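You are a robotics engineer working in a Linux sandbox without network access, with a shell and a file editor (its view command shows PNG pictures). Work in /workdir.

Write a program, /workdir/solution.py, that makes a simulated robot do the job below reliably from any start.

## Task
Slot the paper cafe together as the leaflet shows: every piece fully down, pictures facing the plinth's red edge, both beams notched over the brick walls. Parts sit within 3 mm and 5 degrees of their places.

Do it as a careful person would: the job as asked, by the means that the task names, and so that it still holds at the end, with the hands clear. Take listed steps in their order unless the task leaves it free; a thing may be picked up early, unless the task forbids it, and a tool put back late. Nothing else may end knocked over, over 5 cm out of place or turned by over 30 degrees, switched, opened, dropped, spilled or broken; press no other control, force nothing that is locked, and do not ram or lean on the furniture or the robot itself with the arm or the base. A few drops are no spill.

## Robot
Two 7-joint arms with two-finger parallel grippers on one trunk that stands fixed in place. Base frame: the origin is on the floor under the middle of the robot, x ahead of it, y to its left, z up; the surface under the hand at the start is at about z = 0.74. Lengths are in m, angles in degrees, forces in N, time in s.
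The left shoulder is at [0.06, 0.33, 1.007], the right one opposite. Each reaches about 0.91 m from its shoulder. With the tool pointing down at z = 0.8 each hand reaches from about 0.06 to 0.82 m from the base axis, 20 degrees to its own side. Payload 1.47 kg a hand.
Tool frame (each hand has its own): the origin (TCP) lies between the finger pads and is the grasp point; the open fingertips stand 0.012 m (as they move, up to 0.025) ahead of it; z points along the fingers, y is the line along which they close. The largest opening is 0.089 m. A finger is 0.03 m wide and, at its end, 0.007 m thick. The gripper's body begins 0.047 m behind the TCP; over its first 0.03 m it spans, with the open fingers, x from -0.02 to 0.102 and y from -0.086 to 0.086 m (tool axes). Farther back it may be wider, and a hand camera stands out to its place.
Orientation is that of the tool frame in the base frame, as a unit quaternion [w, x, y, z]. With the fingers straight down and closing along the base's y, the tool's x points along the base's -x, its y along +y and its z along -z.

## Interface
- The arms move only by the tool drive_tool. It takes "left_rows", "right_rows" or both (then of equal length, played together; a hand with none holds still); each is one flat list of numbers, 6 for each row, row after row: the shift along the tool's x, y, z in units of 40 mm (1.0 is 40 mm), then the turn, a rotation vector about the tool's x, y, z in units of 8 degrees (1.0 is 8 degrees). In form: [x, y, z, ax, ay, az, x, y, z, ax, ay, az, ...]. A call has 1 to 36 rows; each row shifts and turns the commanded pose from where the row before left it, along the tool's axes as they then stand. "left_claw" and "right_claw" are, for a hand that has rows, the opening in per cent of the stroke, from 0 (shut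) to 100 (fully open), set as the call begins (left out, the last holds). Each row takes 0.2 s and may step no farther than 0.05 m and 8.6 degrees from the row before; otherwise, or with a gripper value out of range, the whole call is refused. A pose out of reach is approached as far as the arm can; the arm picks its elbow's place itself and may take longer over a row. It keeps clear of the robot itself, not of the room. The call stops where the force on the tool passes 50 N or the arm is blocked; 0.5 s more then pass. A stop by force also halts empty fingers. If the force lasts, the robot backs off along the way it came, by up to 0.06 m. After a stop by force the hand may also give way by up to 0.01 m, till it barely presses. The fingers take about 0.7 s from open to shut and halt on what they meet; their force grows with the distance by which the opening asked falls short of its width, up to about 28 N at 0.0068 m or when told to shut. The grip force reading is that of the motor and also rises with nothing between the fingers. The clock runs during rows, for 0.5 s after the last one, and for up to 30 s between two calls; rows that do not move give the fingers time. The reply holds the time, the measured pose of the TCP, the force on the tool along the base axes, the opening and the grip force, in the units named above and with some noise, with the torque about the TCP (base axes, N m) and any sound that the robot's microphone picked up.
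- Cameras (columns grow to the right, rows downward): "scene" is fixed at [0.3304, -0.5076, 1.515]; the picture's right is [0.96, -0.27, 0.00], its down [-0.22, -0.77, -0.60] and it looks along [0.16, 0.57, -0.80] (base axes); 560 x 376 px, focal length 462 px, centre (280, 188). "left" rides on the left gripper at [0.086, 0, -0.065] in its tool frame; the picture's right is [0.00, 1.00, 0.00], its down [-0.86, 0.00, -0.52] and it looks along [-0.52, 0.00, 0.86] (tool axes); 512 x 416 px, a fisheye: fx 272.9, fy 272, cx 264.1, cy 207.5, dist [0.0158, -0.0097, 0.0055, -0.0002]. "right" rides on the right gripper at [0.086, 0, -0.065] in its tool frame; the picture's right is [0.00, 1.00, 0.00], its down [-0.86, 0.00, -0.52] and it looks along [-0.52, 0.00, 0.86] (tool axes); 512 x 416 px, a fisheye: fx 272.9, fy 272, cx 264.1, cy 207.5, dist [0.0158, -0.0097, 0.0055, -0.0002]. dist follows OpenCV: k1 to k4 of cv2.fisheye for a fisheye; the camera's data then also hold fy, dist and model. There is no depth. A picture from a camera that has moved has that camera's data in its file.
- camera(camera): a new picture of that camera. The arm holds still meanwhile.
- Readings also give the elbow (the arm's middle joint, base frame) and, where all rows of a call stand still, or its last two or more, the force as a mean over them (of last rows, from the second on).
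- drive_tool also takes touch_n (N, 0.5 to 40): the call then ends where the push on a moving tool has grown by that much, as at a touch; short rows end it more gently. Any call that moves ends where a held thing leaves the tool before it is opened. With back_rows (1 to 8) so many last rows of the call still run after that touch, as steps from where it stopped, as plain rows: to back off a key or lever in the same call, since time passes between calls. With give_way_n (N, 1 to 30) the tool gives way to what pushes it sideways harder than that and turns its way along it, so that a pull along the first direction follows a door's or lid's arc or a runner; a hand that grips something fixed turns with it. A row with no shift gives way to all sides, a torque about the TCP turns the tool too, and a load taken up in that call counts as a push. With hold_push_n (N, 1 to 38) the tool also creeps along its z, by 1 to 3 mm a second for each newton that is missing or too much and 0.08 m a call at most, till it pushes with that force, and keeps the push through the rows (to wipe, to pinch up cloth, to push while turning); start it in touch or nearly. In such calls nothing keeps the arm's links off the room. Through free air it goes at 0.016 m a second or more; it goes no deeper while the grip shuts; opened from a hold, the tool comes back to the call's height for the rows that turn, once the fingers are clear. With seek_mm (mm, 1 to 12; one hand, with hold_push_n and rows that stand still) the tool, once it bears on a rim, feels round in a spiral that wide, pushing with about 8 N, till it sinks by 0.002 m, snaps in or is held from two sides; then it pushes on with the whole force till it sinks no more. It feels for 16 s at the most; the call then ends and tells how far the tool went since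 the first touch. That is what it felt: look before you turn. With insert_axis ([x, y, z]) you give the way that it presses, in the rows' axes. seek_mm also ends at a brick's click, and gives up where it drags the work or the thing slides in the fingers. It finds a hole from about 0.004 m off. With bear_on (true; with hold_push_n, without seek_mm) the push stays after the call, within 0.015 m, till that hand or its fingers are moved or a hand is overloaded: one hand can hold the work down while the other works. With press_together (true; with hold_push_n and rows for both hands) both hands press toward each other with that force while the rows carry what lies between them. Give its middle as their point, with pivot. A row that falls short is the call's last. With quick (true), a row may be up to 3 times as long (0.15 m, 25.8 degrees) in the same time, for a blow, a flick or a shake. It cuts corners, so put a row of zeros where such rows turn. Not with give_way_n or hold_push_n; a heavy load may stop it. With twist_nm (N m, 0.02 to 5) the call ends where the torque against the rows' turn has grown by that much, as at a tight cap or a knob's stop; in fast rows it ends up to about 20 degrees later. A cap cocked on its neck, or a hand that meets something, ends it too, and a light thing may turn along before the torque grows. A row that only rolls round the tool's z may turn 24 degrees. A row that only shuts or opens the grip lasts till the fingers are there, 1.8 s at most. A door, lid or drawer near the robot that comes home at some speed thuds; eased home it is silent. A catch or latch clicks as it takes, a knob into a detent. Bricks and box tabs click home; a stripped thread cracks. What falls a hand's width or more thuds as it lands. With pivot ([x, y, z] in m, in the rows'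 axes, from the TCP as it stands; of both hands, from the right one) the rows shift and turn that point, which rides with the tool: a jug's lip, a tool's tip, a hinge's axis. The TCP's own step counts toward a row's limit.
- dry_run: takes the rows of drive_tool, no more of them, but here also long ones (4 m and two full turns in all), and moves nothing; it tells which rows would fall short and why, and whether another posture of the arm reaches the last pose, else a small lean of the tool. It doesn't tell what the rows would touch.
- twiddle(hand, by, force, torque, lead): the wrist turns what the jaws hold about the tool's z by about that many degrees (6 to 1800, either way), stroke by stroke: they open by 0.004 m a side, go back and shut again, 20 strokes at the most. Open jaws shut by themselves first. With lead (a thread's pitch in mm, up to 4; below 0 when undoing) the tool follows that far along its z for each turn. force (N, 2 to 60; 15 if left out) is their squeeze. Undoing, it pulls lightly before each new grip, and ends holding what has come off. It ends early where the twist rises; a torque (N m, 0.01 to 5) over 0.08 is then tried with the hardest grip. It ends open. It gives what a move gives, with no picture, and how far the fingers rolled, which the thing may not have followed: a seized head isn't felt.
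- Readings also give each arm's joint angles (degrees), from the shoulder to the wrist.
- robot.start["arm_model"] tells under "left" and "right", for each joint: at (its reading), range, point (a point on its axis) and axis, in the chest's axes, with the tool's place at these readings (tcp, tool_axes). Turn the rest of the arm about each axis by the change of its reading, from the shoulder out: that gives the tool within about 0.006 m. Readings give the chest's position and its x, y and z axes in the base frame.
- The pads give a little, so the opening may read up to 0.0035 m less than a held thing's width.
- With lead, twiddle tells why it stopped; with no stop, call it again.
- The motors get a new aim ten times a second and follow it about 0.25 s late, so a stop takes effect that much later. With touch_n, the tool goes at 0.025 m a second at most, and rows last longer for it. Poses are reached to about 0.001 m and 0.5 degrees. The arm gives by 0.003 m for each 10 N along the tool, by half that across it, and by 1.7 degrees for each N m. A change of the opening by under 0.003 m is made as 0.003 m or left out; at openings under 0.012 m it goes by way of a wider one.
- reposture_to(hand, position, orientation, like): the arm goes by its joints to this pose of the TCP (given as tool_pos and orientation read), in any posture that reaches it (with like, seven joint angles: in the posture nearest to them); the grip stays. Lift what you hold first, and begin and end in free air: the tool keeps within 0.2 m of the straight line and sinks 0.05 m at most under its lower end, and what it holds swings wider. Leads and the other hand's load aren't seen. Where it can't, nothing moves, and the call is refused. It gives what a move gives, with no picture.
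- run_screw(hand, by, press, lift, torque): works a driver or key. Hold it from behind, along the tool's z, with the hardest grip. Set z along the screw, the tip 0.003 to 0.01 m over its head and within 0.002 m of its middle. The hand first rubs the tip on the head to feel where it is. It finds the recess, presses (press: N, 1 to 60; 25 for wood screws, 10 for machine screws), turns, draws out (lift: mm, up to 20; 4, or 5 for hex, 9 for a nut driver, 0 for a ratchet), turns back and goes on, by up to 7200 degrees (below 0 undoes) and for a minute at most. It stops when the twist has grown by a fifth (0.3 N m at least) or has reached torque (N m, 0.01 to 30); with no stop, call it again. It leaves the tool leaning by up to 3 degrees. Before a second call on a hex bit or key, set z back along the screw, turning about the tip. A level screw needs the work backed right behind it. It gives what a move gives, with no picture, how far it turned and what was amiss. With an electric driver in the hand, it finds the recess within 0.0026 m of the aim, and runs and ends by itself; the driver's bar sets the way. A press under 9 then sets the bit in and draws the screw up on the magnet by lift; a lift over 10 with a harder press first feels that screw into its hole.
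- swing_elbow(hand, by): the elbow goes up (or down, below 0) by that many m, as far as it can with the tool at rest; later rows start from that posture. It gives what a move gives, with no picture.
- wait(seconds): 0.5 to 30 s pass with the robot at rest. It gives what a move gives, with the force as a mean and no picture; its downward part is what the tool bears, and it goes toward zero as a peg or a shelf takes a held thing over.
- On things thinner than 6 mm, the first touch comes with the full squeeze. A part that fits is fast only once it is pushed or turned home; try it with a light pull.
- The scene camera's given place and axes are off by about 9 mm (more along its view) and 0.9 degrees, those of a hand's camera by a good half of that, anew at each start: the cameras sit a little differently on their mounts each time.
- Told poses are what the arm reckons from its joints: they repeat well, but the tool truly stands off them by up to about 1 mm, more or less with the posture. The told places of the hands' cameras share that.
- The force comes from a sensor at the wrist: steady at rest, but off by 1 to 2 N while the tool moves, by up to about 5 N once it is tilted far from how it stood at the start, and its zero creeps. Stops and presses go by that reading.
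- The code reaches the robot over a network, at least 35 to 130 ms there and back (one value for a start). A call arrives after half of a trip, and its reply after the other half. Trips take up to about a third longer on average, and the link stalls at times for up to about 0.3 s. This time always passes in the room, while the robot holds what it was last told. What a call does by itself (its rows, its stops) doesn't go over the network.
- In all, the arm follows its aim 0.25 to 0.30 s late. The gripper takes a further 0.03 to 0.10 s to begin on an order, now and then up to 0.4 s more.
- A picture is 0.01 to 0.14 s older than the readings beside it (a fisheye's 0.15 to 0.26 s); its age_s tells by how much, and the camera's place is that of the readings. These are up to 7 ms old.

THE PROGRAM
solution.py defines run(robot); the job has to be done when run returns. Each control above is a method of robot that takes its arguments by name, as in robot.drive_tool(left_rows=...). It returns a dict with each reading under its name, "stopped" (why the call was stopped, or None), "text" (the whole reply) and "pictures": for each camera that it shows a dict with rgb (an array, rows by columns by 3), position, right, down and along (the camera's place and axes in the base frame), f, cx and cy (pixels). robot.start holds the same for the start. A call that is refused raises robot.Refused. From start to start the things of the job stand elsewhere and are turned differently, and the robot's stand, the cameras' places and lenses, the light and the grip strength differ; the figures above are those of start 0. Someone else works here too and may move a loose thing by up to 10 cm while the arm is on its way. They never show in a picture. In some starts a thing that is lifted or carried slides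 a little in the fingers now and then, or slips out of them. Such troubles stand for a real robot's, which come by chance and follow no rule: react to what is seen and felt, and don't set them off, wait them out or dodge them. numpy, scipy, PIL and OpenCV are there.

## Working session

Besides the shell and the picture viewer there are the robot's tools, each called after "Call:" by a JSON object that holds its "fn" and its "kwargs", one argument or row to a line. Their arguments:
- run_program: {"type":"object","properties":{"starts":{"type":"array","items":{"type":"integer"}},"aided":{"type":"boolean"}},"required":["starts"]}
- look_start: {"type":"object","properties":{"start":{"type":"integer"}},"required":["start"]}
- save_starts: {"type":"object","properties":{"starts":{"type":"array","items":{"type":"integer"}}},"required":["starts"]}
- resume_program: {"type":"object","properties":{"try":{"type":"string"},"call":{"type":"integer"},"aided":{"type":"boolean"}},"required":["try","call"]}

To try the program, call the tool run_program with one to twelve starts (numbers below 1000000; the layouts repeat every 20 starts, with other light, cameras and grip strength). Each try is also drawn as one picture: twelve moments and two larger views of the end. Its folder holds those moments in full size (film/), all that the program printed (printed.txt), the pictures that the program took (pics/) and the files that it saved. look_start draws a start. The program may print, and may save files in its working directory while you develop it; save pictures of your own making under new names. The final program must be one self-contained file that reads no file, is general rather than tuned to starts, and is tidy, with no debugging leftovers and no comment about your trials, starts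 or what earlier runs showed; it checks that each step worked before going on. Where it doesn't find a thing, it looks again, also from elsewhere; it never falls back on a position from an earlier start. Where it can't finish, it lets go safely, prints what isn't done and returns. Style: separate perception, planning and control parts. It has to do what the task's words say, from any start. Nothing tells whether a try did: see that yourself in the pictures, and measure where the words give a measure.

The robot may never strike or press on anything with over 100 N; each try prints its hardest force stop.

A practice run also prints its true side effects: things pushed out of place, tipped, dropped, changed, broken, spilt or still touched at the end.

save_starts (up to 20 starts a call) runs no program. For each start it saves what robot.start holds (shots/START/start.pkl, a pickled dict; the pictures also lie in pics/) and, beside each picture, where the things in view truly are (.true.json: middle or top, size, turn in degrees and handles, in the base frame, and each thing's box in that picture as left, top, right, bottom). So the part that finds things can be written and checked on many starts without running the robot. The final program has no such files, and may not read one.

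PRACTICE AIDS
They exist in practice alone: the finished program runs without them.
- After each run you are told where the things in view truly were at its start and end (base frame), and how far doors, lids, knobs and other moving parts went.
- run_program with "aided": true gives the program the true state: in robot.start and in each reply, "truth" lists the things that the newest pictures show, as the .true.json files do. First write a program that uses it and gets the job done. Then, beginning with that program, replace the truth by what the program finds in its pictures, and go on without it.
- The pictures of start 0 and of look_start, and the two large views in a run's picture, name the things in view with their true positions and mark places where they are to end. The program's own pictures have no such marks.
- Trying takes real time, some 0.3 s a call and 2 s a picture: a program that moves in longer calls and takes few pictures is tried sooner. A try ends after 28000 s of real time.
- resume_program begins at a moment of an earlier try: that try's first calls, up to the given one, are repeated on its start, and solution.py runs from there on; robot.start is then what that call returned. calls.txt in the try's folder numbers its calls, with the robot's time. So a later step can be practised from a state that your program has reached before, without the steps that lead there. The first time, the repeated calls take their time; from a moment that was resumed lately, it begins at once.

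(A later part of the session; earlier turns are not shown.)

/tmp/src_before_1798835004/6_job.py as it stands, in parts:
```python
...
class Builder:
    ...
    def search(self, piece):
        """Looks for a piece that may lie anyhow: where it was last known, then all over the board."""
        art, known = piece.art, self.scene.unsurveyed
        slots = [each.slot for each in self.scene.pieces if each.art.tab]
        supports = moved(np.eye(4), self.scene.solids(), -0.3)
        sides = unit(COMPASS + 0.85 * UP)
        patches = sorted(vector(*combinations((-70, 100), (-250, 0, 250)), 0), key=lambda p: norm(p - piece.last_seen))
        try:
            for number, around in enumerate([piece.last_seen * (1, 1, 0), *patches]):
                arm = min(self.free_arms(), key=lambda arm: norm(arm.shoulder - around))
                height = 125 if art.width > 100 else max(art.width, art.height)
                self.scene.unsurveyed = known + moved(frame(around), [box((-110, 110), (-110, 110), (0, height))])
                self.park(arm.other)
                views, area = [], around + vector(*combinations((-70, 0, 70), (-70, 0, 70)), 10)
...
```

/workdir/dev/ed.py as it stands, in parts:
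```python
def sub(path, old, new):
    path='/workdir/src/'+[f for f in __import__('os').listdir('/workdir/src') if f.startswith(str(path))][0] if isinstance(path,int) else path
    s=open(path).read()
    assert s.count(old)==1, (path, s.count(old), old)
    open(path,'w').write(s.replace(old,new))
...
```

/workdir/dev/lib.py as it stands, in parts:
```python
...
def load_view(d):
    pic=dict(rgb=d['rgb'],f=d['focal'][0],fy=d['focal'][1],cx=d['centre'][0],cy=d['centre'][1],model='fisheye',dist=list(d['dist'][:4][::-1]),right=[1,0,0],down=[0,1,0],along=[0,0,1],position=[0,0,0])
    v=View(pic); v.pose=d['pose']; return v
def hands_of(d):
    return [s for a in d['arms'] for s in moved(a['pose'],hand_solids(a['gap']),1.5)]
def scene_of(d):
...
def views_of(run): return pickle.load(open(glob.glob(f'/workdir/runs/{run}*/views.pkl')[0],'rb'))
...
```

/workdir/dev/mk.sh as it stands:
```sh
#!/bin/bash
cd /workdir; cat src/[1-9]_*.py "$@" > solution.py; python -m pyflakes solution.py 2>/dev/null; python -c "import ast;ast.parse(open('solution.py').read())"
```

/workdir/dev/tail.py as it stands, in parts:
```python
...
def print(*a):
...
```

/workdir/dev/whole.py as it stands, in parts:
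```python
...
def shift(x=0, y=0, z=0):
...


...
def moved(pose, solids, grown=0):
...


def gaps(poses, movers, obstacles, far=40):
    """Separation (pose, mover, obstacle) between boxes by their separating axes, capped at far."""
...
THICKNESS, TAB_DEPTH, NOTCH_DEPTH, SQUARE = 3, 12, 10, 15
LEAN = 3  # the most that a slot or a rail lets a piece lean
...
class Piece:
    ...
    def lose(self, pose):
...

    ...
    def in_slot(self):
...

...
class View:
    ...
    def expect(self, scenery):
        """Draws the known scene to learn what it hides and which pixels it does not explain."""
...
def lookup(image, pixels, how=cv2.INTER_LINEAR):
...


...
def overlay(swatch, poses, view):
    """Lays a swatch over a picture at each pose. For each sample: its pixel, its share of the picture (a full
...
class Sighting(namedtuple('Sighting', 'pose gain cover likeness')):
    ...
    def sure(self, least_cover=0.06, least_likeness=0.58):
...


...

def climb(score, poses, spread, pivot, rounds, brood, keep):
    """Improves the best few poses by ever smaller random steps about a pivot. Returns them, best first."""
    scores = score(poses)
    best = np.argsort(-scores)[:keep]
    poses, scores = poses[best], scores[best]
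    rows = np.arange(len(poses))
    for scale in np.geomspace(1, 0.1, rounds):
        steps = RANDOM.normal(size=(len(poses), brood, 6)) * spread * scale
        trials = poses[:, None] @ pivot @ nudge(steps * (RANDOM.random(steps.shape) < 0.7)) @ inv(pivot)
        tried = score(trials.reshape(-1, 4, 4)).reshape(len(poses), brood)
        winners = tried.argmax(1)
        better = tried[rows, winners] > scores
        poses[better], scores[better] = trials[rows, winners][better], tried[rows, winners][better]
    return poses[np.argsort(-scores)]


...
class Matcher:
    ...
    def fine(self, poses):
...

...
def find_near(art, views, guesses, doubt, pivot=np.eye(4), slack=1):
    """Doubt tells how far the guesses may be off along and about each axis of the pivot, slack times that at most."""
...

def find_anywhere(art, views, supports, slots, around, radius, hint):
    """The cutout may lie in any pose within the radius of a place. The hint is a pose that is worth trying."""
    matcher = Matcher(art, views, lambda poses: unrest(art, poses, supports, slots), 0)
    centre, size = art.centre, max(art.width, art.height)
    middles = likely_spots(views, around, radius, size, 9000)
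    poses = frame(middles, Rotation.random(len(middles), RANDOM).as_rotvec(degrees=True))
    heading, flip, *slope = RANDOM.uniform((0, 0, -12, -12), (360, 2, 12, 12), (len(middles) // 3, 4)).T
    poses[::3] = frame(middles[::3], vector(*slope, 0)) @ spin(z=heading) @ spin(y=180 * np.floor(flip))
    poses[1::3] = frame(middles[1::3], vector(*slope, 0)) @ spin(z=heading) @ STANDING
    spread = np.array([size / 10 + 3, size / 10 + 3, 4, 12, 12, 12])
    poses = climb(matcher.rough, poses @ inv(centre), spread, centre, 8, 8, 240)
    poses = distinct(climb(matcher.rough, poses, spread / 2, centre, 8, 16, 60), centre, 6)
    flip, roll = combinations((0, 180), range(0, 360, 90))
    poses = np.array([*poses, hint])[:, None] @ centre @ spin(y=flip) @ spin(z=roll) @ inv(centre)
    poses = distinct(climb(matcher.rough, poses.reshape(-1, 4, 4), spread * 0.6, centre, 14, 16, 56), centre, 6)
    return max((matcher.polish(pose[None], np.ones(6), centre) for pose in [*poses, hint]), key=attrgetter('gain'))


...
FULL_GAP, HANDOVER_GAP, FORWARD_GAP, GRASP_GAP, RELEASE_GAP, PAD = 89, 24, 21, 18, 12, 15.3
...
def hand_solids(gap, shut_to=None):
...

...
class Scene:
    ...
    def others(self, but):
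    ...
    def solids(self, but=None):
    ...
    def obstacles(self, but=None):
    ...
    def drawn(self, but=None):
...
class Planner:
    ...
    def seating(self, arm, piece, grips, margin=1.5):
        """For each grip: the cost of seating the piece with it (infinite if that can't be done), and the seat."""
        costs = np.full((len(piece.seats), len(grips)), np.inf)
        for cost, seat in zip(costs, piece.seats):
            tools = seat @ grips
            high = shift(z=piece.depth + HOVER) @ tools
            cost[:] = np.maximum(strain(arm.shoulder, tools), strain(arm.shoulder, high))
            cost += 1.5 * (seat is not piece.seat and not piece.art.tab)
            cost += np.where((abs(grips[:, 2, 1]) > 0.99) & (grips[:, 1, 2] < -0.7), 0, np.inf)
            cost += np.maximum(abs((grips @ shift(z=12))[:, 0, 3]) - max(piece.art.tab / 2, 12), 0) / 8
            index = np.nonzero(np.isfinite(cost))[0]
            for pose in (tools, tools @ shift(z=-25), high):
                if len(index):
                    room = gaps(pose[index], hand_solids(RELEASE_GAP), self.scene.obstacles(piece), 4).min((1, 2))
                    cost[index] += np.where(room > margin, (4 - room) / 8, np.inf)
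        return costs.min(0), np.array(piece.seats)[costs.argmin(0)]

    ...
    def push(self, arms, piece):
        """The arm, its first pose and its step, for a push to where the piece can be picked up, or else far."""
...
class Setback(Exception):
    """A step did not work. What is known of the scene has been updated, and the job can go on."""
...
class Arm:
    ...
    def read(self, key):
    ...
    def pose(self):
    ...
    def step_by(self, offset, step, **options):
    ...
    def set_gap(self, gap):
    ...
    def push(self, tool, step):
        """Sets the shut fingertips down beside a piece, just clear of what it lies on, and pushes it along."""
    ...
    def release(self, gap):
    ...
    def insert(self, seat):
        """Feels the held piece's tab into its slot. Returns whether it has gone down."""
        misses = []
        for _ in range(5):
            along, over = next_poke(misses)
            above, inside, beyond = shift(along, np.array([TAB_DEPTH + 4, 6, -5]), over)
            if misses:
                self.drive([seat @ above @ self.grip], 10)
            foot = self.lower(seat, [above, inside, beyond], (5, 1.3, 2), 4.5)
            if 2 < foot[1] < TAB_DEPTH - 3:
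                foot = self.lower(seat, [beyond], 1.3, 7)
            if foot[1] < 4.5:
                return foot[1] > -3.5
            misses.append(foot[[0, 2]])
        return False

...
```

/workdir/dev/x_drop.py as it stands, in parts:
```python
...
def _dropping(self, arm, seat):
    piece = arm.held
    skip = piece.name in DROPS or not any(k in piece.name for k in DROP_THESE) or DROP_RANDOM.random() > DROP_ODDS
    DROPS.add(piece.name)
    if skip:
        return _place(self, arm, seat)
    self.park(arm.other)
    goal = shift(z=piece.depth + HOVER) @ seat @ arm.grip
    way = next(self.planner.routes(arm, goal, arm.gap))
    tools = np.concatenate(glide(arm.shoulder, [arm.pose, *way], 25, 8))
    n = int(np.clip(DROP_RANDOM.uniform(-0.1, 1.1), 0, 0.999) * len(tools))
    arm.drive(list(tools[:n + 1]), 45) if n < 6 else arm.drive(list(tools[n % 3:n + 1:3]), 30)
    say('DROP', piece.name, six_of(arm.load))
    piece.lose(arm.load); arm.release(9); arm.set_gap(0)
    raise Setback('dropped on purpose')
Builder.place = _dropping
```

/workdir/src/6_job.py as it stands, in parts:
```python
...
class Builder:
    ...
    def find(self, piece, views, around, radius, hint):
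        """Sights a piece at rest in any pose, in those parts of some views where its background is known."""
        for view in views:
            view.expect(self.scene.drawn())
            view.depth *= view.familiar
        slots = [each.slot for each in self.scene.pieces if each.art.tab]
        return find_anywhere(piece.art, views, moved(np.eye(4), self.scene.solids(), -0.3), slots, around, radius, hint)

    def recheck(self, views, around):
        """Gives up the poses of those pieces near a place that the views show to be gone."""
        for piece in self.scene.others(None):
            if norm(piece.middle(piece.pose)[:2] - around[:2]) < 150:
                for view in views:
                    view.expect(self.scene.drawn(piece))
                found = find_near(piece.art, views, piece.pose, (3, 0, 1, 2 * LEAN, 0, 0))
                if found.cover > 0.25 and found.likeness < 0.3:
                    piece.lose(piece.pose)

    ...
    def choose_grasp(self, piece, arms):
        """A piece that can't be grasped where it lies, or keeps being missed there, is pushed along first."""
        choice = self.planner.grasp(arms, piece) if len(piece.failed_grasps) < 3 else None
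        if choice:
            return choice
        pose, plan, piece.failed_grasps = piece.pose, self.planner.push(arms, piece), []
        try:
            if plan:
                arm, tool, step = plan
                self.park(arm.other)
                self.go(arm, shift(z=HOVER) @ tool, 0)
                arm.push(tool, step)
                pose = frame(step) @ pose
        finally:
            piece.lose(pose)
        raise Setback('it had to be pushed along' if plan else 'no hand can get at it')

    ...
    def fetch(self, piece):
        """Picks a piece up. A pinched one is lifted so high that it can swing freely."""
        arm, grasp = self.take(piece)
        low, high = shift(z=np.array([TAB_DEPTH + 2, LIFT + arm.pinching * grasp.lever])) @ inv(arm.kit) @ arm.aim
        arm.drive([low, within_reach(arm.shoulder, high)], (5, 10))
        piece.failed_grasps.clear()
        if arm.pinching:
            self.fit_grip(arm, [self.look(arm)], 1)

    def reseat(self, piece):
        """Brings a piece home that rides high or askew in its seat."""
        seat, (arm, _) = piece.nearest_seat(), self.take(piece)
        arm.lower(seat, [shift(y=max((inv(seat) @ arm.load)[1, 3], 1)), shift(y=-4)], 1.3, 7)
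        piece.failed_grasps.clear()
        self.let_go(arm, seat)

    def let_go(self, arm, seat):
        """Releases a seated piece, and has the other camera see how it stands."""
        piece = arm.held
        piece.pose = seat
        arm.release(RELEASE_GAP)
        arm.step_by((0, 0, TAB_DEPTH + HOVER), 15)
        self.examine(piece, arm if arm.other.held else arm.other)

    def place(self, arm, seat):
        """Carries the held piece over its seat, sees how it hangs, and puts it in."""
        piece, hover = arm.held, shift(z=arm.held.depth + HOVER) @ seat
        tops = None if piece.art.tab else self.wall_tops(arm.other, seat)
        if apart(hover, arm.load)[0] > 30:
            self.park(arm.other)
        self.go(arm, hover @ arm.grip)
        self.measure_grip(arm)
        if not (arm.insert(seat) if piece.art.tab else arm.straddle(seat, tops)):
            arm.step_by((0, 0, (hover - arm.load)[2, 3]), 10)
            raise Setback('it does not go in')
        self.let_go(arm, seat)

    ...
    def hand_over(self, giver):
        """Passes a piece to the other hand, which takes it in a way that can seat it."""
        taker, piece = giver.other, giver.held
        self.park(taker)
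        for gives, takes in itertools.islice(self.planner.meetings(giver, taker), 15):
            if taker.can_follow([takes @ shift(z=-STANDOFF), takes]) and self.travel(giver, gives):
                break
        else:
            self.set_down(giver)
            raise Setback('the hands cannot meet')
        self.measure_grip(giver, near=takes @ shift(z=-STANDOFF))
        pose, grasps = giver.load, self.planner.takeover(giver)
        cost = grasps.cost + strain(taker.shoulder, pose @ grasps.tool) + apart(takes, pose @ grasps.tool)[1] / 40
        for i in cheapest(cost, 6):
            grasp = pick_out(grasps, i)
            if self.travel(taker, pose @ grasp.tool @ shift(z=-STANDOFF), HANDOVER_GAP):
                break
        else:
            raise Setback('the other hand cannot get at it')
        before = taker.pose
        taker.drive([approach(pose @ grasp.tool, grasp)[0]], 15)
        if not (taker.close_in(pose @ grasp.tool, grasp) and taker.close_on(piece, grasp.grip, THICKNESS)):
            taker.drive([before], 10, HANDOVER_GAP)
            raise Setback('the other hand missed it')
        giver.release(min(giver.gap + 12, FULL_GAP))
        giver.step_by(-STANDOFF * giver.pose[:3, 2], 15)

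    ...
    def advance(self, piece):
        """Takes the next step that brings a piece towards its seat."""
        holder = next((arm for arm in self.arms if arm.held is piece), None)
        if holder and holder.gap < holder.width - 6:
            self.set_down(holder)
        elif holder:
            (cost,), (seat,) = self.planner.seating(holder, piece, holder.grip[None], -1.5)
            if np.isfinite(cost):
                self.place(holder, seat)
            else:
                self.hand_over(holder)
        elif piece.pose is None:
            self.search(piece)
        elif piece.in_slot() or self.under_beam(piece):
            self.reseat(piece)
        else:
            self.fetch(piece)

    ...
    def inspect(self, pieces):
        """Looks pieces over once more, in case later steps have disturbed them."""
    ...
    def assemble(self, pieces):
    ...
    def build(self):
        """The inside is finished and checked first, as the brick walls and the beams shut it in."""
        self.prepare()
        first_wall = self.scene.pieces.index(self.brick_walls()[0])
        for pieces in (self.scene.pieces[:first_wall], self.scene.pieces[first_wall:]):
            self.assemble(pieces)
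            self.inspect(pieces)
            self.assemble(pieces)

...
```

View /workdir/view/a.png

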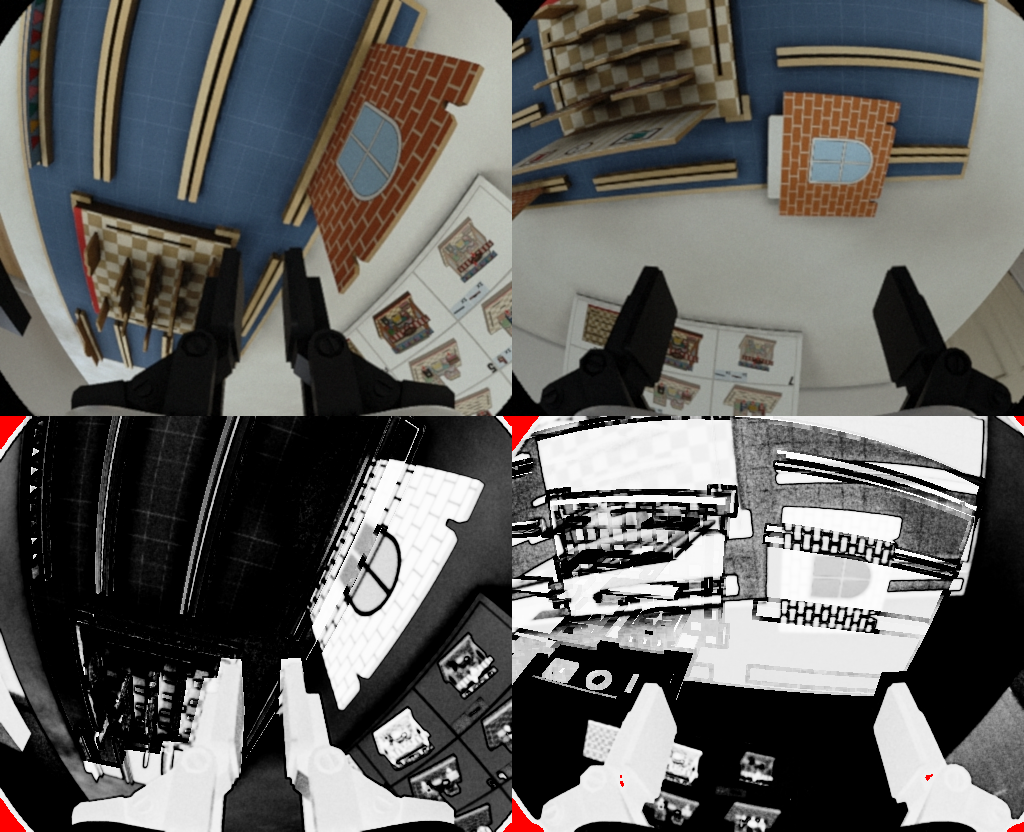

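```bash
cd /workdir; awk -F'#' '$2+0>=540 && $2+0<=569' runs/030_start36/log.txt | grep "near S\|anywh" | cut -c1-130; cat dev/ed.py; wc -l dev/sim.py; sed -n 1,200p dev/sim.py
```

```text
1105.2 #551    near S([ 37.1  36.5 -12.   70.1 -70.1 -68.8] gain -0.01 like 0.14 cover 0.45)
1105.2 #551    near S([ 36.6 -34.4 -12.   69.2 -69.2 -69.3] gain 0.02 like 0.12 cover 0.57)
1105.2 #551    near S([ 10.2 -51.8 -12.   69.5 -69.5 -69.1] gain 0.04 like 0.32 cover 0.36)
1105.2 #551    near S([ 10.2  20.5 -12.   69.8 -69.8 -68.9] gain 0.04 like 0.56 cover 0.35)
1105.2 #551    near S([-19.  -37.1 -12.   68.8 -68.8 -69.6] gain 0.09 like 0.57 cover 0.43)
1105.2 #551    near S([-17.8  -2.1 -12.   69.7 -69.7 -69. ] gain 0.11 like 0.66 cover 0.51)
1105.2 #551    near S([-18.8  33.2 -12.   69.  -69.  -69.5] gain 0.06 like 0.54 cover 0.45)
1105.2 #551    near S([-52.4  49.9 -12.   68.5 -68.5 -69.8] gain 0.11 like 0.74 cover 0.46)
1105.2 #551    near S([-52.7 -53.6 -11.1  68.5 -69.1 -70.1] gain 0.14 like 0.74 cover 0.48)
1105.2 #551    near S([ 64.7  -0.8 -12.   67.6 -67.6 -70.3] gain 0.14 like 0.30 cover 0.61)
1105.2 #551    near S([  0.   79.6 -12.    0.  128.3 126.2] gain 0.26 like 0.54 cover 0.97)
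1105.2 #551    near S([  -0.5  -81.2  -12.     0.  -128.1 -126.5] gain 0.42 like 0.63 cover 1.34)
1105.2 #551    near S([ 39.5  -0.5  80.   67.6 -67.6 -70.3] gain 0.37 like 0.72 cover 1.19)
1105.2 #551    anywhere S([-39.8   0.1 111.4 -69.6 -69.2  69.3] gain 0.03 like 0.55 cover 1.43)
1144.9 #563    near S([  8.4 -51.9 -12.   68.8 -68.8 -69.6] gain 0.04 like 0.64 cover 0.28)
1144.9 #563    near S([ 10.2  20.4 -12.   70.  -70.  -68.8] gain 0.06 like 0.64 cover 0.37)
1144.9 #563    near S([-17.9 -36.9 -12.   69.9 -69.9 -68.9] gain 0.04 like 0.38 cover 0.44)
1144.9 #563    near S([-20.2  -2.  -12.   67.7 -67.7 -70.3] gain 0.06 like 0.50 cover 0.51)
1144.9 #563    near S([-18.4  33.2 -12.1  69.6 -69.6 -69.1] gain 0.07 like 0.46 cover 0.51)
1144.9 #563    near S([ 64.9  -0.4 -12.   67.8 -67.8 -70.2] gain 0.20 like 0.56 cover 0.60)
1144.9 #563    near S([  0.2  81.1 -12.    0.  126.8 127.8] gain 0.20 like 0.67 cover 0.77)
1144.9 #563    near S([  -0.3  -80.4  -12.     0.  -127.4 -127.1] gain 0.27 like 0.68 cover 0.93)
1144.9 #563    near S([ 39.5  -0.2  80.   68.7 -68.7 -69.7] gain 0.38 like 0.74 cover 1.23)
1144.9 #563    anywhere S([-35.   -3.6  87.   61.9 -63.9 -59.7] gain 0.18 like 0.53 cover 1.19)
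1174.9 #569    anywhere S([-41.    0.9  78.6  69.  -68.2 -73.1] gain 0.61 like 0.75 cover 2.05)
1174.9 #569    anywhere S([-140.8  -31.     7.1   97.6   40.1  -85.8] gain 0.02 like 0.41 cover 0.57)
1174.9 #569    anywhere S([-112.1  -41.8   -8.8   53.7  103.   122.6] gain -0.05 like 0.07 cover 0.65)
def sub(path, old, new):
    path='/workdir/src/'+[f for f in __import__('os').listdir('/workdir/src') if f.startswith(str(path))][0] if isinstance(path,int) else path
    s=open(path).read()
    assert s.count(old)==1, (path, s.count(old), old)
    open(path,'w').write(s.replace(old,new))
def between(path, start, end, new):
    path='/workdir/src/'+[f for f in __import__('os').listdir('/workdir/src') if f.startswith(str(path))][0] if isinstance(path,int) else path
    s=open(path).read()
    assert s.count(start)==1, (path, s.count(start), start)
    a=s.index(start); b=s.index(end,a+1) if end else len(s)
    open(path,'w').write(s[:a]+new+s[b:])
209 dev/sim.py
"""Offline bench: my own model of the kit and two floating grippers, driven by the program's own control code."""
from lib import *
import whole as W, mujoco
def convex_parts(art):
    c = cv2.findContours(art.mask, cv2.RETR_EXTERNAL, cv2.CHAIN_APPROX_NONE)[0][0]
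    P = cv2.approxPolyDP(c, 1.3, True)[:, 0] / art.SCALE - (art.width / 2, 0)
    cr = lambda a, b, c: (b[0]-a[0])*(c[1]-a[1]) - (b[1]-a[1])*(c[0]-a[0])
    if sum(cr((0, 0), P[i-1], P[i]) for i in range(len(P))) < 0: P = P[::-1]
    idx, T = list(range(len(P))), []
    while len(idx) > 3:
        ears = []
        for k in range(len(idx)):
            a, b, c = idx[k-2], idx[k-1], idx[k]
            if cr(P[a], P[b], P[c]) > 1e-6 and not any(min(cr(P[a], P[b], P[m]), cr(P[b], P[c], P[m]), cr(P[c], P[a], P[m])) > -1e-6 for m in idx if m not in (a, b, c)):
                ears.append((norm(P[a]-P[c]), a, b, c))
        _, a, b, c = min(ears); T.append({a, b, c}); idx.remove(b)
    T.append(set(idx))
    convex = lambda s: all(cr(P[s[i-2]], P[s[i-1]], P[s[i]]) > -3 for i in range(len(s)))
    while (pair := next(((a, b) for a, b in itertools.combinations(T, 2) if len(a & b) == 2 and convex(sorted(a | b))), None)):
        T = [t for t in T if t not in pair] + [pair[0] | pair[1]]
    return [P[sorted(t)] for t in T if cv2.contourArea(np.float32(P[sorted(t)])) > 1]
PARTS = {}
def S(v): return ' '.join(f'{x:.6f}' for x in np.ravel(v))
def Q(T): return np.roll(Rotation.from_matrix(T[:3, :3]).as_quat(), 1)
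def at(T): return f'pos="{S(T[:3,3]/1000)}" quat="{S(Q(T))}"'
def bx(s, extra=''): return f'<geom type="box" size="{S(s.half/1000)}" {at(s.pose)} {extra}/>'
def T_of(p, q): return frame(np.array(p) * 1000, Rotation.from_quat(np.roll(q, -1)).as_rotvec(degrees=True))
class Refused(Exception): pass
class Bench:
    Refused = Refused
    def __init__(s, scene, piece, kit, mu_pad=1.0, mu=0.5):
        s.kit, s.scene, s.piece = kit, scene, piece
        assets, geoms = '', {}
        for n, p in enumerate(scene.pieces):
            parts = PARTS.setdefault(p.name, None) or PARTS.__setitem__(p.name, convex_parts(p.art)) or PARTS[p.name]
            for k, poly in enumerate(parts):
                assets += f'<mesh name="m{n}_{k}" vertex="{S(np.r_[vector(*poly.T, -1.5), vector(*poly.T, 1.5)]/1000)}"/>'
            geoms[p.name] = ''.join(f'<geom type="mesh" mesh="m{n}_{k}" density="700"/>' for k in range(len(parts)))
        board = ''.join(bx(x, 'density="150"') for x in scene.kit if x.half[2] > 0.6)
        fixed = ''.join(f'<body name="{p.name}" {at(p.pose)}>{geoms[p.name]}</body>' for p in scene.others(piece))
        hands = eq = act = ''
        for n in ('left', 'right'):
            H = hand_solids(0); fingers = ''; ct = 'contype="2" conaffinity="1"' if n == 'left' else 'contype="4" conaffinity="3"'
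            for side, parts in ((1, H[0:5]), (-1, H[5:10])):
                parts = [Solid(x.pose, np.minimum(x.half, (15, 99, 99))) for x in parts]
                parts = [Solid(x.pose @ shift(i * 7.5, 0, j * x.half[2] / 2), x.half * (0.5, 1, 0.5)) for x in parts[:2] for i in (1, -1) for j in (1, -1)] + parts[2:]
                g = ''.join(bx(x, f'{ct} mass="0.01" friction="{mu_pad} 0.005 0.0001" priority="1"') for x in parts)
                fingers += f'<body name="{n}{side}" gravcomp="1"><joint name="{n}y{side}" type="slide" axis="0 {side} 0" armature="0.3" damping="60"/><joint name="{n}z{side}" type="slide" axis="0 0 1" armature="1" damping="600"/>{g}</body>'
                act += f'<position joint="{n}y{side}" kp="8000" forcerange="-28 28"/><position joint="{n}z{side}" kp="100000"/>'
            palm = ''.join(bx(x, f'{ct} mass="0"') for x in PALM)
            hands += f'<body name="{n}m" mocap="true"/><body name="{n}" gravcomp="1"><freejoint/><inertial pos="0 0 0" mass="2" diaginertia="0.013 0.013 0.013"/>{palm}{fingers}</body>'
            eq += f'<weld body1="{n}m" body2="{n}" solref="0.02 1" solimp="0.5 0.5 0.001"/><joint joint1="{n}y1" joint2="{n}y-1" solref="0.004 1" solimp="0.99 0.999 0.001"/>'
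        xml = f'''<mujoco><option timestep="0.001" integrator="implicitfast" cone="elliptic" impratio="20"><flag multiccd="enable"/></option>
        <default><geom solref="0.004 1" solimp="0.995 0.999 0.0003" friction="{mu} 0.005 0.0001"/></default><asset>{assets}</asset><worldbody>
        <geom type="plane" size="1 1 1" pos="0 0 {TABLE_TOP/1000}"/>{hands}
        <body name="board"><joint type="slide" axis="1 0 0" frictionloss="2.5"/><joint type="slide" axis="0 1 0" frictionloss="2.5"/><joint axis="0 0 1" frictionloss="0.5"/><body pos="0 0 0.00005">{board}{fixed}</body></body>
        <body name="piece"><freejoint name="piece"/>{geoms[piece.name]}</body></worldbody><equality>{eq}</equality><actuator>{act}</actuator>
        <contact>{"".join(f'<exclude body1="world" body2="{p.name}"/>' for p in scene.others(piece))}</contact></mujoco>'''
        s.m = mujoco.MjModel.from_xml_string(xml); s.d = mujoco.MjData(s.m)
        s.aim, s.claw, s.ramp, s.log, s.knock, s.film = {}, {}, {}, [], 0, []
        s.fixed = {s.m.body(p.name).id for p in scene.others(piece)}
        for n, side in (('left', 1), ('right', -1)):
            s.claw[n] = s.ramp[n] = 12
            s.put(n, inv(kit) @ frame((310, 370 * side, 1037), (0, 0, 30 * side)) @ DOWN)
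    def put(s, n, T):
        a = s.m.jnt_qposadr[s.m.body(n).jntadr[0]]; s.d.qpos[a:a+7] = np.r_[T[:3, 3] / 1000, Q(T)]; s.aim[n] = T; s.command(n, T); mujoco.mj_forward(s.m, s.d)
    def place(s, T, v=(0, 0, 0), w=(0, 0, 0)):
        j = s.d.joint('piece'); j.qpos[:] = np.r_[T[:3, 3] / 1000, Q(T)]; j.qvel[:] = np.r_[np.array(v) / 1000, w]; mujoco.mj_forward(s.m, s.d)
    def steady(s):
        a, b = s.m.joint('piece').dofadr[0], s.m.body('piece'); s.m.dof_armature[a:a+3] = 0.02; s.m.dof_armature[a+3:a+6] = 1e-5
        s.m.body_invweight0[b.id] = 1 / (b.mass[0] + 0.02), 1 / (b.inertia.mean() + 1e-5)
    def command(s, n, T):
        k = n == 'right'; s.d.mocap_pos[int(k)] = T[:3, 3] / 1000; s.d.mocap_quat[int(k)] = Q(T)
    def body(s, n): b = s.d.body(n); return T_of(b.xpos, b.xquat)
    def gap(s, n): return 1000 * (s.d.joint(n + 'y1').qpos[0] + s.d.joint(n + 'y-1').qpos[0])
    def force(s, n): k = 7 * (n == 'right'); return s.d.efc_force[k:k+3].copy()
    def tick(s):
        for k, n in enumerate(('left', 'right')):
            g = s.gap(n); s.ramp[n] += np.clip(s.claw[n] - s.ramp[n], -1.27, 1.27)
            z = (fingertip(np.clip(g, 0, 89)) - fingertip(0)) / 1000
            s.d.ctrl[4*k:4*k+4] = max(s.ramp[n], -7 if g > 1 else 0) / 2000, z, max(s.ramp[n], -7 if g > 1 else 0) / 2000, z
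        mujoco.mj_step(s.m, s.d, 10)
    def idle(s, t):
        for _ in range(int(t * 100)): s.tick()
    def readings(s):
        r = {'chest position': [0, 0, 1.007], 'stopped': None, 'text': '', 't': s.d.time}
        for n in ('left', 'right'):
            T = s.kit @ s.body(n)
            r.update({n + '_tool_pos': T[:3, 3] / 1000, n + '_orientation': Q(T), n + '_finger_gap': max(s.gap(n), 0) / 1000, n + '_force': s.force(n), n + '_joint angles': POSTURE})
        return r
    def wait(s, seconds): s.idle(seconds); return s.readings()
    def dry_run(s, **k): return dict(text='')
    def reposture_to(s, hand, position, orientation, like):
        s.put(hand, inv(s.kit) @ T_of(position, orientation)); s.idle(0.3); return s.readings()
    def drive_tool(s, touch_n=None, hold_push_n=None, **k):
        n = 'left' if 'left_rows' in k else 'right'; rows = np.reshape(k[n + '_rows'], (-1, 6)) * (40, 40, 40, 8, 8, 8)
        if n + '_claw' in k: s.claw[n] = k[n + '_claw'] * 0.89 if k[n + '_claw'] else -7
        held = lambda: s.claw[n] < s.gap(n) - 1 and s.ramp[n] < s.gap(n) - 3
        was, f0, stopped, F, peak = held() and s.gap(n) > 1.5, s.force(n), None, s.force(n), 0
        for i, row in enumerate(rows):
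            ticks = max(20, int(norm(row[:3]) / 0.25)) if touch_n else 20
            if not row.any() and n + '_claw' in k: ticks = 30
            step = nudge(row / ticks); A = s.aim[n]; path = A @ nudge(np.linspace(0, row, ticks + 1)[1:]); creep = 0
            qs = np.roll(Rotation.from_matrix(path[:, :3, :3]).as_quat(), 1, -1)
            for T, q in zip(path, qs):
                if hold_push_n: creep += 0.02 * np.clip(hold_push_n + F @ T[:3, 2], -8, 8); T = T.copy(); T[:3, 3] += creep * T[:3, 2]
                s.aim[n] = T; s.d.mocap_pos[int(n == 'right')] = T[:3, 3] / 1000; s.d.mocap_quat[int(n == 'right')] = q
                s.tick(); F = 0.8 * F + 0.2 * s.force(n); peak = max(peak, norm(F))
                if norm(F) > 50: stopped = 'force'
                elif touch_n and row.any() and norm(F - f0) > touch_n + 0.5: stopped = 'as much as was asked'
                elif was and s.claw[n] < 0 and s.gap(n) < 1: stopped = 'the held thing left the tool'
                if stopped: break
            for c in s.d.contact:
                b = set(s.m.geom_bodyid[c.geom])
                if b & s.fixed and s.m.body('piece').id not in b: s.knock = max(s.knock, norm(F))
            if stopped: break
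        if stopped:
            s.aim[n] = s.body(n); s.command(n, s.aim[n])
        s.idle(0.4); r = s.readings(); r['stopped'] = stopped
        B = inv(s.body('board')); s.film.append((B @ s.body('piece'), B @ s.body('left'), s.gap('left'), B @ s.body('right'), s.gap('right'), n, stopped, peak, six_of(inv(B))))
        return r
VERBOSE = 'V' in __import__('os').environ
class Done(Exception): pass
NOISE = np.array([0.6, 0.6, 0.4, 0.7, 0.7, 1.0])
class Blind(Builder):
    def __init__(b, bench, rng):
        b.robot, b.scene, b.rng, b.story = bench, bench.scene, rng, []
        b.planner = PLANNER; b.planner.scene = b.scene; r = bench.readings(); b.arms = []
        for n in ('left', 'right'):
            a = Arm.__new__(Arm); a.robot, a.name, a.readings, a.side = bench, n, r, 1 if n == 'left' else -1
            a.held, a.grip, a.width, a.kit, a.chest = None, None, 0, bench.kit.copy(), shift(z=1007); a.take_bearings(); b.arms.append(a)
        b.arms[0].other, b.arms[1].other = b.arms[::-1]
    def seen(b, p, k=1): return inv(b.arms[0].kit) @ b.robot.kit @ b.robot.body('piece') @ p.art.centre @ nudge(b.rng.normal(size=6) * NOISE * k) @ inv(p.art.centre)
    def search(b, p):
        for a in b.free_arms(): b.park(a)
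        b.robot.idle(1.5); board = b.robot.body('board')
        if apart(b.robot.kit @ board, b.arms[0].kit)[0] > 3: b.story.append('BOARD %.0f' % apart(board, np.eye(4))[0])
        if apart(board, np.eye(4))[0] > 40: raise Done('board')
        for a in b.arms: a.kit = b.robot.kit @ board
        p.pose = b.seen(p)
        if (abs(p.middle(p.pose)[:2]) > (260, 420)).any(): raise Done('away')
    def look_before_taking(b, arm, p, g): p.pose = b.seen(p, 0.3)
    def measure_grip(b, arm, near=None): arm.grip = inv(b.seen(arm.held, 1 if arm.width > 6 else 0.3)) @ arm.pose
    def look(b, arm): return None
    def fit_grip(b, arm, views, w): arm.grip = inv(b.seen(arm.held, 2)) @ arm.pose
    def place(b, arm, seat):
        p = arm.held; b.park(arm.other); b.go(arm, shift(z=p.depth + HOVER) @ seat @ arm.grip); b.measure_grip(arm)
        if np.isfinite(b.planner.seating(arm, p, arm.grip[None], -1.5)[0][0]): raise Done('ok')
    def reseat(b, p): raise Done('ok')
    def choose_grasp(b, p, arms):
        a, g = Builder.choose_grasp(b, p, arms); b.story.append(describe(g) + (str((g.tool @ shift(z=20))[:2, 3].round()) if VERBOSE else '')); b.last = g; return a, g
    def hand_over(b, giver): b.story.append('HO%d/%d' % (len(b.planner.takeover(giver).cost), len(list(itertools.islice(b.planner.meetings(giver, giver.other), 5)))) if VERBOSE else 'HO'); Builder.hand_over(b, giver)
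    def attempt(b, step, p):
        p.attempts += 1
        try: step(p)
        except Setback as e: b.story.append('!' + str(e).replace('the ', '')[-22:])
def describe(g): return (f'pinch{g.width:.0f}/{g.gap:.0f}' if g.width > 3 else 'face') + f' b{g.bite:.0f}' + (f' p{g.pitch:.0f}' if g.pitch else f' l{np.degrees(np.arccos(min(abs(g.tool[2, 2]), 1))):.0f}' if g.width > 3 else '')
SC = Scene(); SC.unsurveyed = []; PLANNER = Planner(SC)
def setup(seed, which=None):
    rng = np.random.default_rng(seed); k = seed % 14 if which is None else which
    for n, p in enumerate(SC.pieces): p.pose, p.attempts, p.failed_grasps = (p.seat if n < k else true_rail(p)), 1, []
    p = SC.pieces[k]; kit = shift(rng.choice([420, 470, 520, 570]), rng.choice([-140, -90, -40, 10, 60]), 767)
    bench = Bench(SC, p, kit, rng.uniform(0.8, 1.3), rng.uniform(0.35, 0.7))
    a, z = shift(z=LIFT) @ p.pose, shift(z=p.depth + HOVER) @ p.seat
    up = max(a[2, 3], z[2, 3]) + 10; solids = p.art.solids
    sag = [x for part in (0, 0.5, 1) for x in moved(shift(y=-SAG * part), solids)]
    for rise in (0, 15, 35, 60, 90):
        for lane in (0, -20, 20, -45, 45):
            h = max(a[2, 3], z[2, 3]) + rise; A, Z = a.copy(), z.copy(); A[2, 3] = Z[2, 3] = h
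            B = Z.copy(); B[0, 3] += lane; C = B.copy(); B[1, 3] = A[1, 3]
            way = [a, A, B, C, Z, z]; path = [a]
            for u, v in zip(way, way[1:]):
                d = six_of(inv(u) @ v); m = int(max(norm(d[:3]) / 6, norm(d[3:]) / 2))
                path += [frame(u[:3, 3] + (v - u)[:3, 3] * t) @ (u - np.pad(u[:3, 3:], ((0, 1), (3, 0)))) @ spin(*d[3:] * t) for t in np.arange(1, m + 1) / max(m, 1)]
            if gaps(np.array(path), sag, SC.piece_solids(p)).min() > 3: break
        else: continue
        break
    i = rng.integers(len(path) + 3); i = max(i - 4, 0); v = (path[min(i + 1, len(path) - 1)] - path[i])[:3, 3] * 25 * (i > 0) * rng.uniform(0.3, 1)
    bench.place(shift(z=-min(rng.uniform(0, 25), 20)) @ path[i] @ nudge(rng.normal(size=6) * (0.5, 0, 0.5, 1, 1, 2)), v + (0, 0, -300), rng.normal(size=3) * (1.5, 1.5, 0.7))
    bench.idle(2.5); bench.steady(); p.lose(bench.body('piece'))
    return bench, p, rng
def trial(seed, which=None, limit=16):
    W.RANDOM.bit_generator.state = np.random.default_rng(seed).bit_generator.state
    bench, p, rng = setup(seed, which); b = Blind(bench, rng); T = bench.body('piece'); t = time.time(); end = 'FAIL'
    bench.first = T
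    try:
        while p.attempts < limit: b.attempt(b.advance, p)
    except Done as e: end = str(e)
    line = f"{seed} {p.name[:9]} {p.middle(T).round().astype(int)} n{np.degrees(np.arccos(abs(T[2,2]))):.0f} {end} {'KNOCK%.0f ' % bench.knock if bench.knock > 1 else ''}a{p.attempts} " + ', '.join(f'{k}' + (f' x{n}' if (n := len(list(g))) > 1 else '') for k, g in itertools.groupby(b.story))
    return end, line, bench, b, time.time() - t
def picture(bench, frame_, eye=(-1, 0.4, 0.9), size=300, span=130, middle=None):
    T, L, gl, R, gr = frame_[:5]; p = bench.piece; middle = p.middle(T) if middle is None else middle
    z = -unit(np.array(eye, float)); x = unit(np.cross(z, UP)); y = np.cross(z, x); u = np.linspace(-1, 1, size) * span / 2 / 600
    U, V = np.meshgrid(u, u); rays = unit(z + U.reshape(-1, 1) * x + V.reshape(-1, 1) * y)
    hands = [Solid(s.pose, s.half, (70, 70, 200)) for H, g in ((L, gl), (R, gr)) for s in moved(H, np.array(hand_solids(max(g, 0)) + [None], object)[[0, 1, 2, 5, 6, 7]])]
    solids = [Solid(TABLE.pose, TABLE.half, (200, 200, 200)), *bench.scene.drawn(p), *moved(T, [p.art.drawn]), *hands]
    _, c, f, _ = render(solids, middle - 600 * z, rays)
    return np.uint8(np.nan_to_num(c) * (0.75 + 0.2 * (f % 3))[:, None]).reshape(size, size, 3)
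def job(a):
    try: end, line, _, _, t = trial(*a)
```

```bash
cd /workdir/dev; cat > g2.py <<'E'
from lib import *
def test(run, last):
    V=[d for d in views_of(run) if d['call']<=last][-4:]
    sc=scene_of(V[0]); vs=[]
    for d in V: v=load_view(d); v.hands=hands_of(d); vs.append(v)
    out=[]
    for p in sc.others(None):
        if norm(p.pose[:2,3])>100: continue
        for v in vs: v.expect(sc.drawn(p))
        f=find_near(p.art, vs, p.pose, (3,0,1,6,0,0))
        A=N=0
        for v in vs:
            px,area,_,_=overlay(p.art.fine,p.pose[None],v); area=area*p.art.fine.inside
            A+=area.sum(); N+=(area*lookup(v.novelty,px)).sum()
        out.append(f'{p.name[:7]} L{f.likeness:.2f} N{N/A:.2f} c{A:.1f}')
    print(run,last,' | '.join(out))
test('030_start35',374); test('030_start36',551); test('030_start36',533); test('030_start35',300)
E
OMP_NUM_THREADS=1 python g2.py
```

```text
030_start35 374 espress L0.78 N0.62 c0.9 | dresser L0.72 N0.54 c0.9 | pot pla L0.71 N0.62 c0.6 | counter L0.63 N0.50 c0.8 | blue ch L0.69 N0.55 c0.8 | round t L0.23 N0.09 c0.9 | red cha L0.76 N0.62 c0.9
030_start36 551 espress L0.12 N0.52 c0.6 | dresser L0.10 N0.50 c0.6 | pot pla L0.29 N0.56 c0.4 | counter L0.55 N0.48 c0.4 | blue ch L0.57 N0.45 c0.4 | round t L0.66 N0.48 c0.5 | red cha L0.53 N0.57 c0.4 | flower  L0.74 N0.50 c0.5 | chalkbo L0.74 N0.45 c0.5 | striped L0.41 N0.60 c0.5 | left br L0.55 N0.71 c0.9 | right b L0.64 N0.75 c1.3 | bunting L0.72 N0.68 c1.0
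030_start36 533 espress L0.33 N0.49 c0.4 | dresser L0.39 N0.56 c0.6 | pot pla L0.74 N0.54 c0.4 | counter L0.62 N0.34 c0.3 | blue ch L0.62 N0.36 c0.4 | round t L0.66 N0.53 c0.4 | red cha L0.66 N0.62 c0.3 | flower  L0.74 N0.52 c0.3 | chalkbo L0.74 N0.43 c0.5 | striped L0.38 N0.59 c0.5 | left br L0.66 N0.73 c1.1 | right b L0.62 N0.67 c0.9 | bunting L0.71 N0.69 c0.8
030_start35 300 espress L0.56 N0.59 c0.3 | dresser L0.71 N0.51 c0.7 | pot pla L0.64 N0.61 c0.9 | counter L0.69 N0.46 c0.6 | blue ch L0.30 N0.53 c1.0 | round t L0.76 N0.60 c0.9
```

```bash
cd /workdir/dev; cat > p_.py <<'E'
from ed import *
# A: nothing may stand between the fingers either
sub(4,'''            index = np.nonzero(np.isfinite(cost))[0]
            for pose in (tools, tools @ shift(z=-25), high):
                if len(index):
                    room = gaps(pose[index], hand_solids(RELEASE_GAP), self.scene.obstacles(piece), 4).min((1, 2))
''','''            index = np.nonzero(np.isfinite(cost))[0]
            for pose in (tools, tools @ shift(z=-25), high):
                if len(index):
                    room = gaps(pose[index], hand, self.scene.obstacles(piece), 4).min((1, 2))
''')
sub(4,'''        costs = np.full((len(piece.seats), len(grips)), np.inf)
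''','''        costs, hand = np.full((len(piece.seats), len(grips)), np.inf), hand_solids(RELEASE_GAP, -RELEASE_GAP)
''')
sub(4,'''        """For each grip: the cost of seating the piece with it (infinite if that can't be done), and the seat."""''',
'''        """For each grip: the cost of seating the piece with it (infinite if that can't be done), and the seat.
        No other piece may be in the way of the fingers, nor come between them."""''')
# B
sub(5,'''            if foot[1] < 4.5:
                return foot[1] > -3.5
            misses''','''            if not 4.5 < foot[1] < TAB_DEPTH + 3:
                return -3.5 < foot[1] < 4.5
            misses''')
sub(6,'''            arm.step_by((0, 0, (hover - arm.load)[2, 3]), 10)
            raise Setback('it does not go in')''','''            piece.failed_grasps.append(seat @ arm.grip)
            arm.step_by((0, 0, (hover - arm.load)[2, 3]), 10)
            raise Setback('it does not go in')''')
sub(6,'''            if np.isfinite(cost):
                self.place(holder, seat)''','''            if np.isfinite(cost) and len(piece.failed_grasps) < 3:
                self.place(holder, seat)''')
sub(6,'''        giver.release(min(giver.gap + 12, FULL_GAP))
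''','''        piece.failed_grasps.clear()
        giver.release(min(giver.gap + 12, FULL_GAP))
''')
sub(6,'''        piece.failed_grasps.clear()
        self.let_go(arm, seat)
''','''        self.let_go(arm, seat)
''')
sub(6,'''        piece.pose = seat
        arm.release(RELEASE_GAP)''','''        piece.pose, piece.failed_grasps = seat, []
        arm.release(RELEASE_GAP)''')
# C
sub(3,'''def climb(score''','''def vacant(art, pose, views):
    """Whether the views show the known background where a cutout should be."""
    cover = novelty = 0
    for view in views:
        pixels, area, _, _ = overlay(art.rough, pose[None], view)
        cover, novelty = cover + area.sum(), novelty + (area * lookup(view.novelty, pixels)).sum()
    return cover > 0.25 and novelty < 0.22 * cover


def climb(score''')
sub(6,'''                found = find_near(piece.art, views, piece.pose, (3, 0, 1, 2 * LEAN, 0, 0))
                if found.cover > 0.25 and found.likeness < 0.3:
                    piece.lose(piece.pose)''','''                if vacant(piece.art, piece.pose, views):
                    if not find_near(piece.art, views, piece.pose, (3, 0, 1, 2 * LEAN, 0, 0)).sure():
                        piece.lose(piece.pose)''')
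sub(3,'''def find_anywhere(art, views, supports, slots, around, radius, hint):
    """The cutout may lie in any pose within the radius of a place. The hint is a pose that is worth trying."""''',
'''def find_anywhere(art, views, supports, slots, around, radius, hints):
    """The cutout may lie in any pose within the radius of a place. Hints are poses that are worth trying."""''')
sub(3,"np.array([*poses, hint])[:, None]","np.array([*poses, hints[0]])[:, None]")
sub(3,"for pose in [*poses, hint])","for pose in [*poses, *hints])")
sub(6,'''        return find_anywhere(piece.art, views, moved(np.eye(4), self.scene.solids(), -0.3), slots, around, radius, hint)''',
'''        supports = moved(np.eye(4), self.scene.solids(), -0.3)
        return find_anywhere(piece.art, views, supports, slots, around, radius, [hint, piece.seat])''')
sub(6,'''        for pieces in (self.scene.pieces[:first_wall], self.scene.pieces[first_wall:]):
            self.assemble(pieces)
            self.inspect(pieces)
            self.assemble(pieces)''','''        for first, last in ((0, first_wall), (first_wall, None)):
            self.assemble(self.scene.pieces[:last])
            self.inspect(self.scene.pieces[first:last])
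            self.assemble(self.scene.pieces[:last])''')
sub(6,'''        pose, plan, piece.failed_grasps = piece.pose, self.planner.push(arms, piece), []
''','''        pose, piece.failed_grasps = piece.pose, []
        plan = None if piece.in_slot() else self.planner.push(arms, piece)
''')
E
python p_.py; ./mk.sh; grep -n "def find\b" -A8 ../src/6_job.py
```

```text
231:    def find(self, piece, views, around, radius, hint):
232-        """Sights a piece at rest in any pose, in those parts of some views where its background is known."""
233-        for view in views:
234-            view.expect(self.scene.drawn())
235-            view.depth *= view.familiar
236-        slots = [each.slot for each in self.scene.pieces if each.art.tab]
237-        supports = moved(np.eye(4), self.scene.solids(), -0.3)
238-        return find_anywhere(piece.art, views, supports, slots, around, radius, [hint, piece.seat])
239-
```

```bash
cd /workdir; python - <<'E'
s=open('/workdir/dev/x_drop.py').read()
s=s.replace("""    piece.lose(arm.load); arm.release(9); arm.set_gap(0)
""","""    piece.lose(arm.load); arm.release(9); arm.set_gap(0)
    if arm.gap > 1.8: arm.held = piece; raise Setback('sagged on purpose')
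""")
open('/workdir/dev/x_drop.py','w').write(s)
E
awk 'length>120 {print FILENAME": "FNR": "length}' src/*.py; sed -n 200,209p dev/sim.py; cd dev; export OMP_NUM_THREADS=1 OPENBLAS_NUM_THREADS=1; V=1 timeout 560 python sim.py "[135,(301,9),(311,9),166,134,82]" | cut -c1-600
```

```text
src/2_kit.py: 198: 121
src/3_perception.py: 69: 121
src/3_perception.py: 333: 124
src/4_planning.py: 161: 121
src/4_planning.py: 245: 121
src/4_planning.py: 259: 121
src/5_control.py: 79: 126
src/5_control.py: 98: 121
src/6_job.py: 142: 135
src/6_job.py: 167: 124
    try: end, line, _, _, t = trial(*a)
    except Exception:
        import traceback; return 'ERR', f'{a} ' + traceback.format_exc()[-400:], 0
    return end, line, t
if __name__ == '__main__':
    from multiprocessing import Pool
    seeds = eval(sys.argv[1]); out = open('/workdir/dev/sim.log', 'w'); ends = []
    for end, line, t in Pool(2).imap(job, [s if isinstance(s, tuple) else (s,) for s in seeds]):
        print(line, f'[{t:.0f}s]', file=out, flush=True); ends.append(end)
    print({e: ends.count(e) for e in set(ends)})
{'FAIL': 4, 'ok': 2}
```

```bash
cd /workdir/dev; cut -c1-700 sim.log; cat sv.py s0.py; export OMP_NUM_THREADS=1; python s0.py "[135,(301,9),(311,9),166]"
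```

```text
135 striped w [184  -9 -13] n11 FAIL a16 !had to be pushed along x2, !no hand can get at it x4, !had to be pushed along [43s]
301 striped w [191   7 -14] n12 FAIL a16 !had to be pushed along x4, !no hand can get at it x3 [51s]
311 striped w [195  -9 -14] n11 FAIL a16 !had to be pushed along x3, !no hand can get at it x4 [33s]
166 bunting b [  3 221 -14] n0 FAIL a16 !had to be pushed along, !no hand can get at it x6 [146s]
134 chalkboar [-48 151  -3] n0 ok a12 pinch31/43 b1 l1[0. 8.], HO292/5, ! hand cannot get at it, HO228/5, ! hand cannot get at it, HO356/5, !other hand missed it, HO240/5, ! hand cannot get at it, HO0/0, !hands cannot meet, BOARD 5, pinch31/43 b2 l0[-0.  6.], HO310/5 [14s]
82 bunting b [ 25  12 102] n0 ok a6 face b33[-0. -1.], ! arm finds no free way, face b21[-0. 14.], ! arm finds no free way, face b29[-2.  9.] [23s]
"""sv.py seed[,which] [first] [eye]: film of one bench trial"""
from sim import *
a = eval(sys.argv[1]); end, line, bench, b, t = trial(*(a if isinstance(a, tuple) else (a,))); print(line)
first = int(sys.argv[2]) if len(sys.argv) > 2 else 0; eye = eval(sys.argv[3]) if len(sys.argv) > 3 else (-1, 0.4, 0.9)
F = bench.film[first:first + 12]; p = bench.piece
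for i, f in enumerate(F): print(first + i, f[5], f[6], f'peak {f[7]:.1f} gaps {f[2]:.1f} {f[4]:.1f}', p.middle(f[0]).round(1), 'in tool', six_of(inv(f[1 if f[5] == 'left' else 3]) @ f[0] @ p.art.centre).round(0), 'board', f[8][[0, 1, 5]].round(1))
I = [picture(bench, f, eye, 250, max(130, p.art.width * 1.3)) for f in F]; I += [I[0] * 0] * (-len(I) % 6)
save('a', [I[i:i + 6] for i in range(0, len(I), 6)])
from sim import *
I = []
for seed in eval(sys.argv[1]):
    bench, p, rng = setup(seed); T = bench.body('piece'); far = shift(z=900)
    I.append([picture(bench, (T, far, 0, far, 0), eye, 250, max(130, p.art.width * 1.3)) for eye in ((-0.1, 0, 1), (-1, 0.5 * np.sign(T[1, 3]), 0.8))])
save('a', [[i[0] for i in I], [i[1] for i in I]])Traceback (most recent call last):
  File "/workdir/dev/s0.py", line 4, in <module>
    bench, p, rng = setup(seed); T = bench.body('piece'); far = shift(z=900)
                    ~~~~~^^^^^^
  File "/workdir/dev/sim.py", line 160, in setup
    rng = np.random.default_rng(seed); k = seed % 14 if which is None else which
                                           ~~~~~^~~~
TypeError: unsupported operand type(s) for %: 'tuple' and 'int'
```

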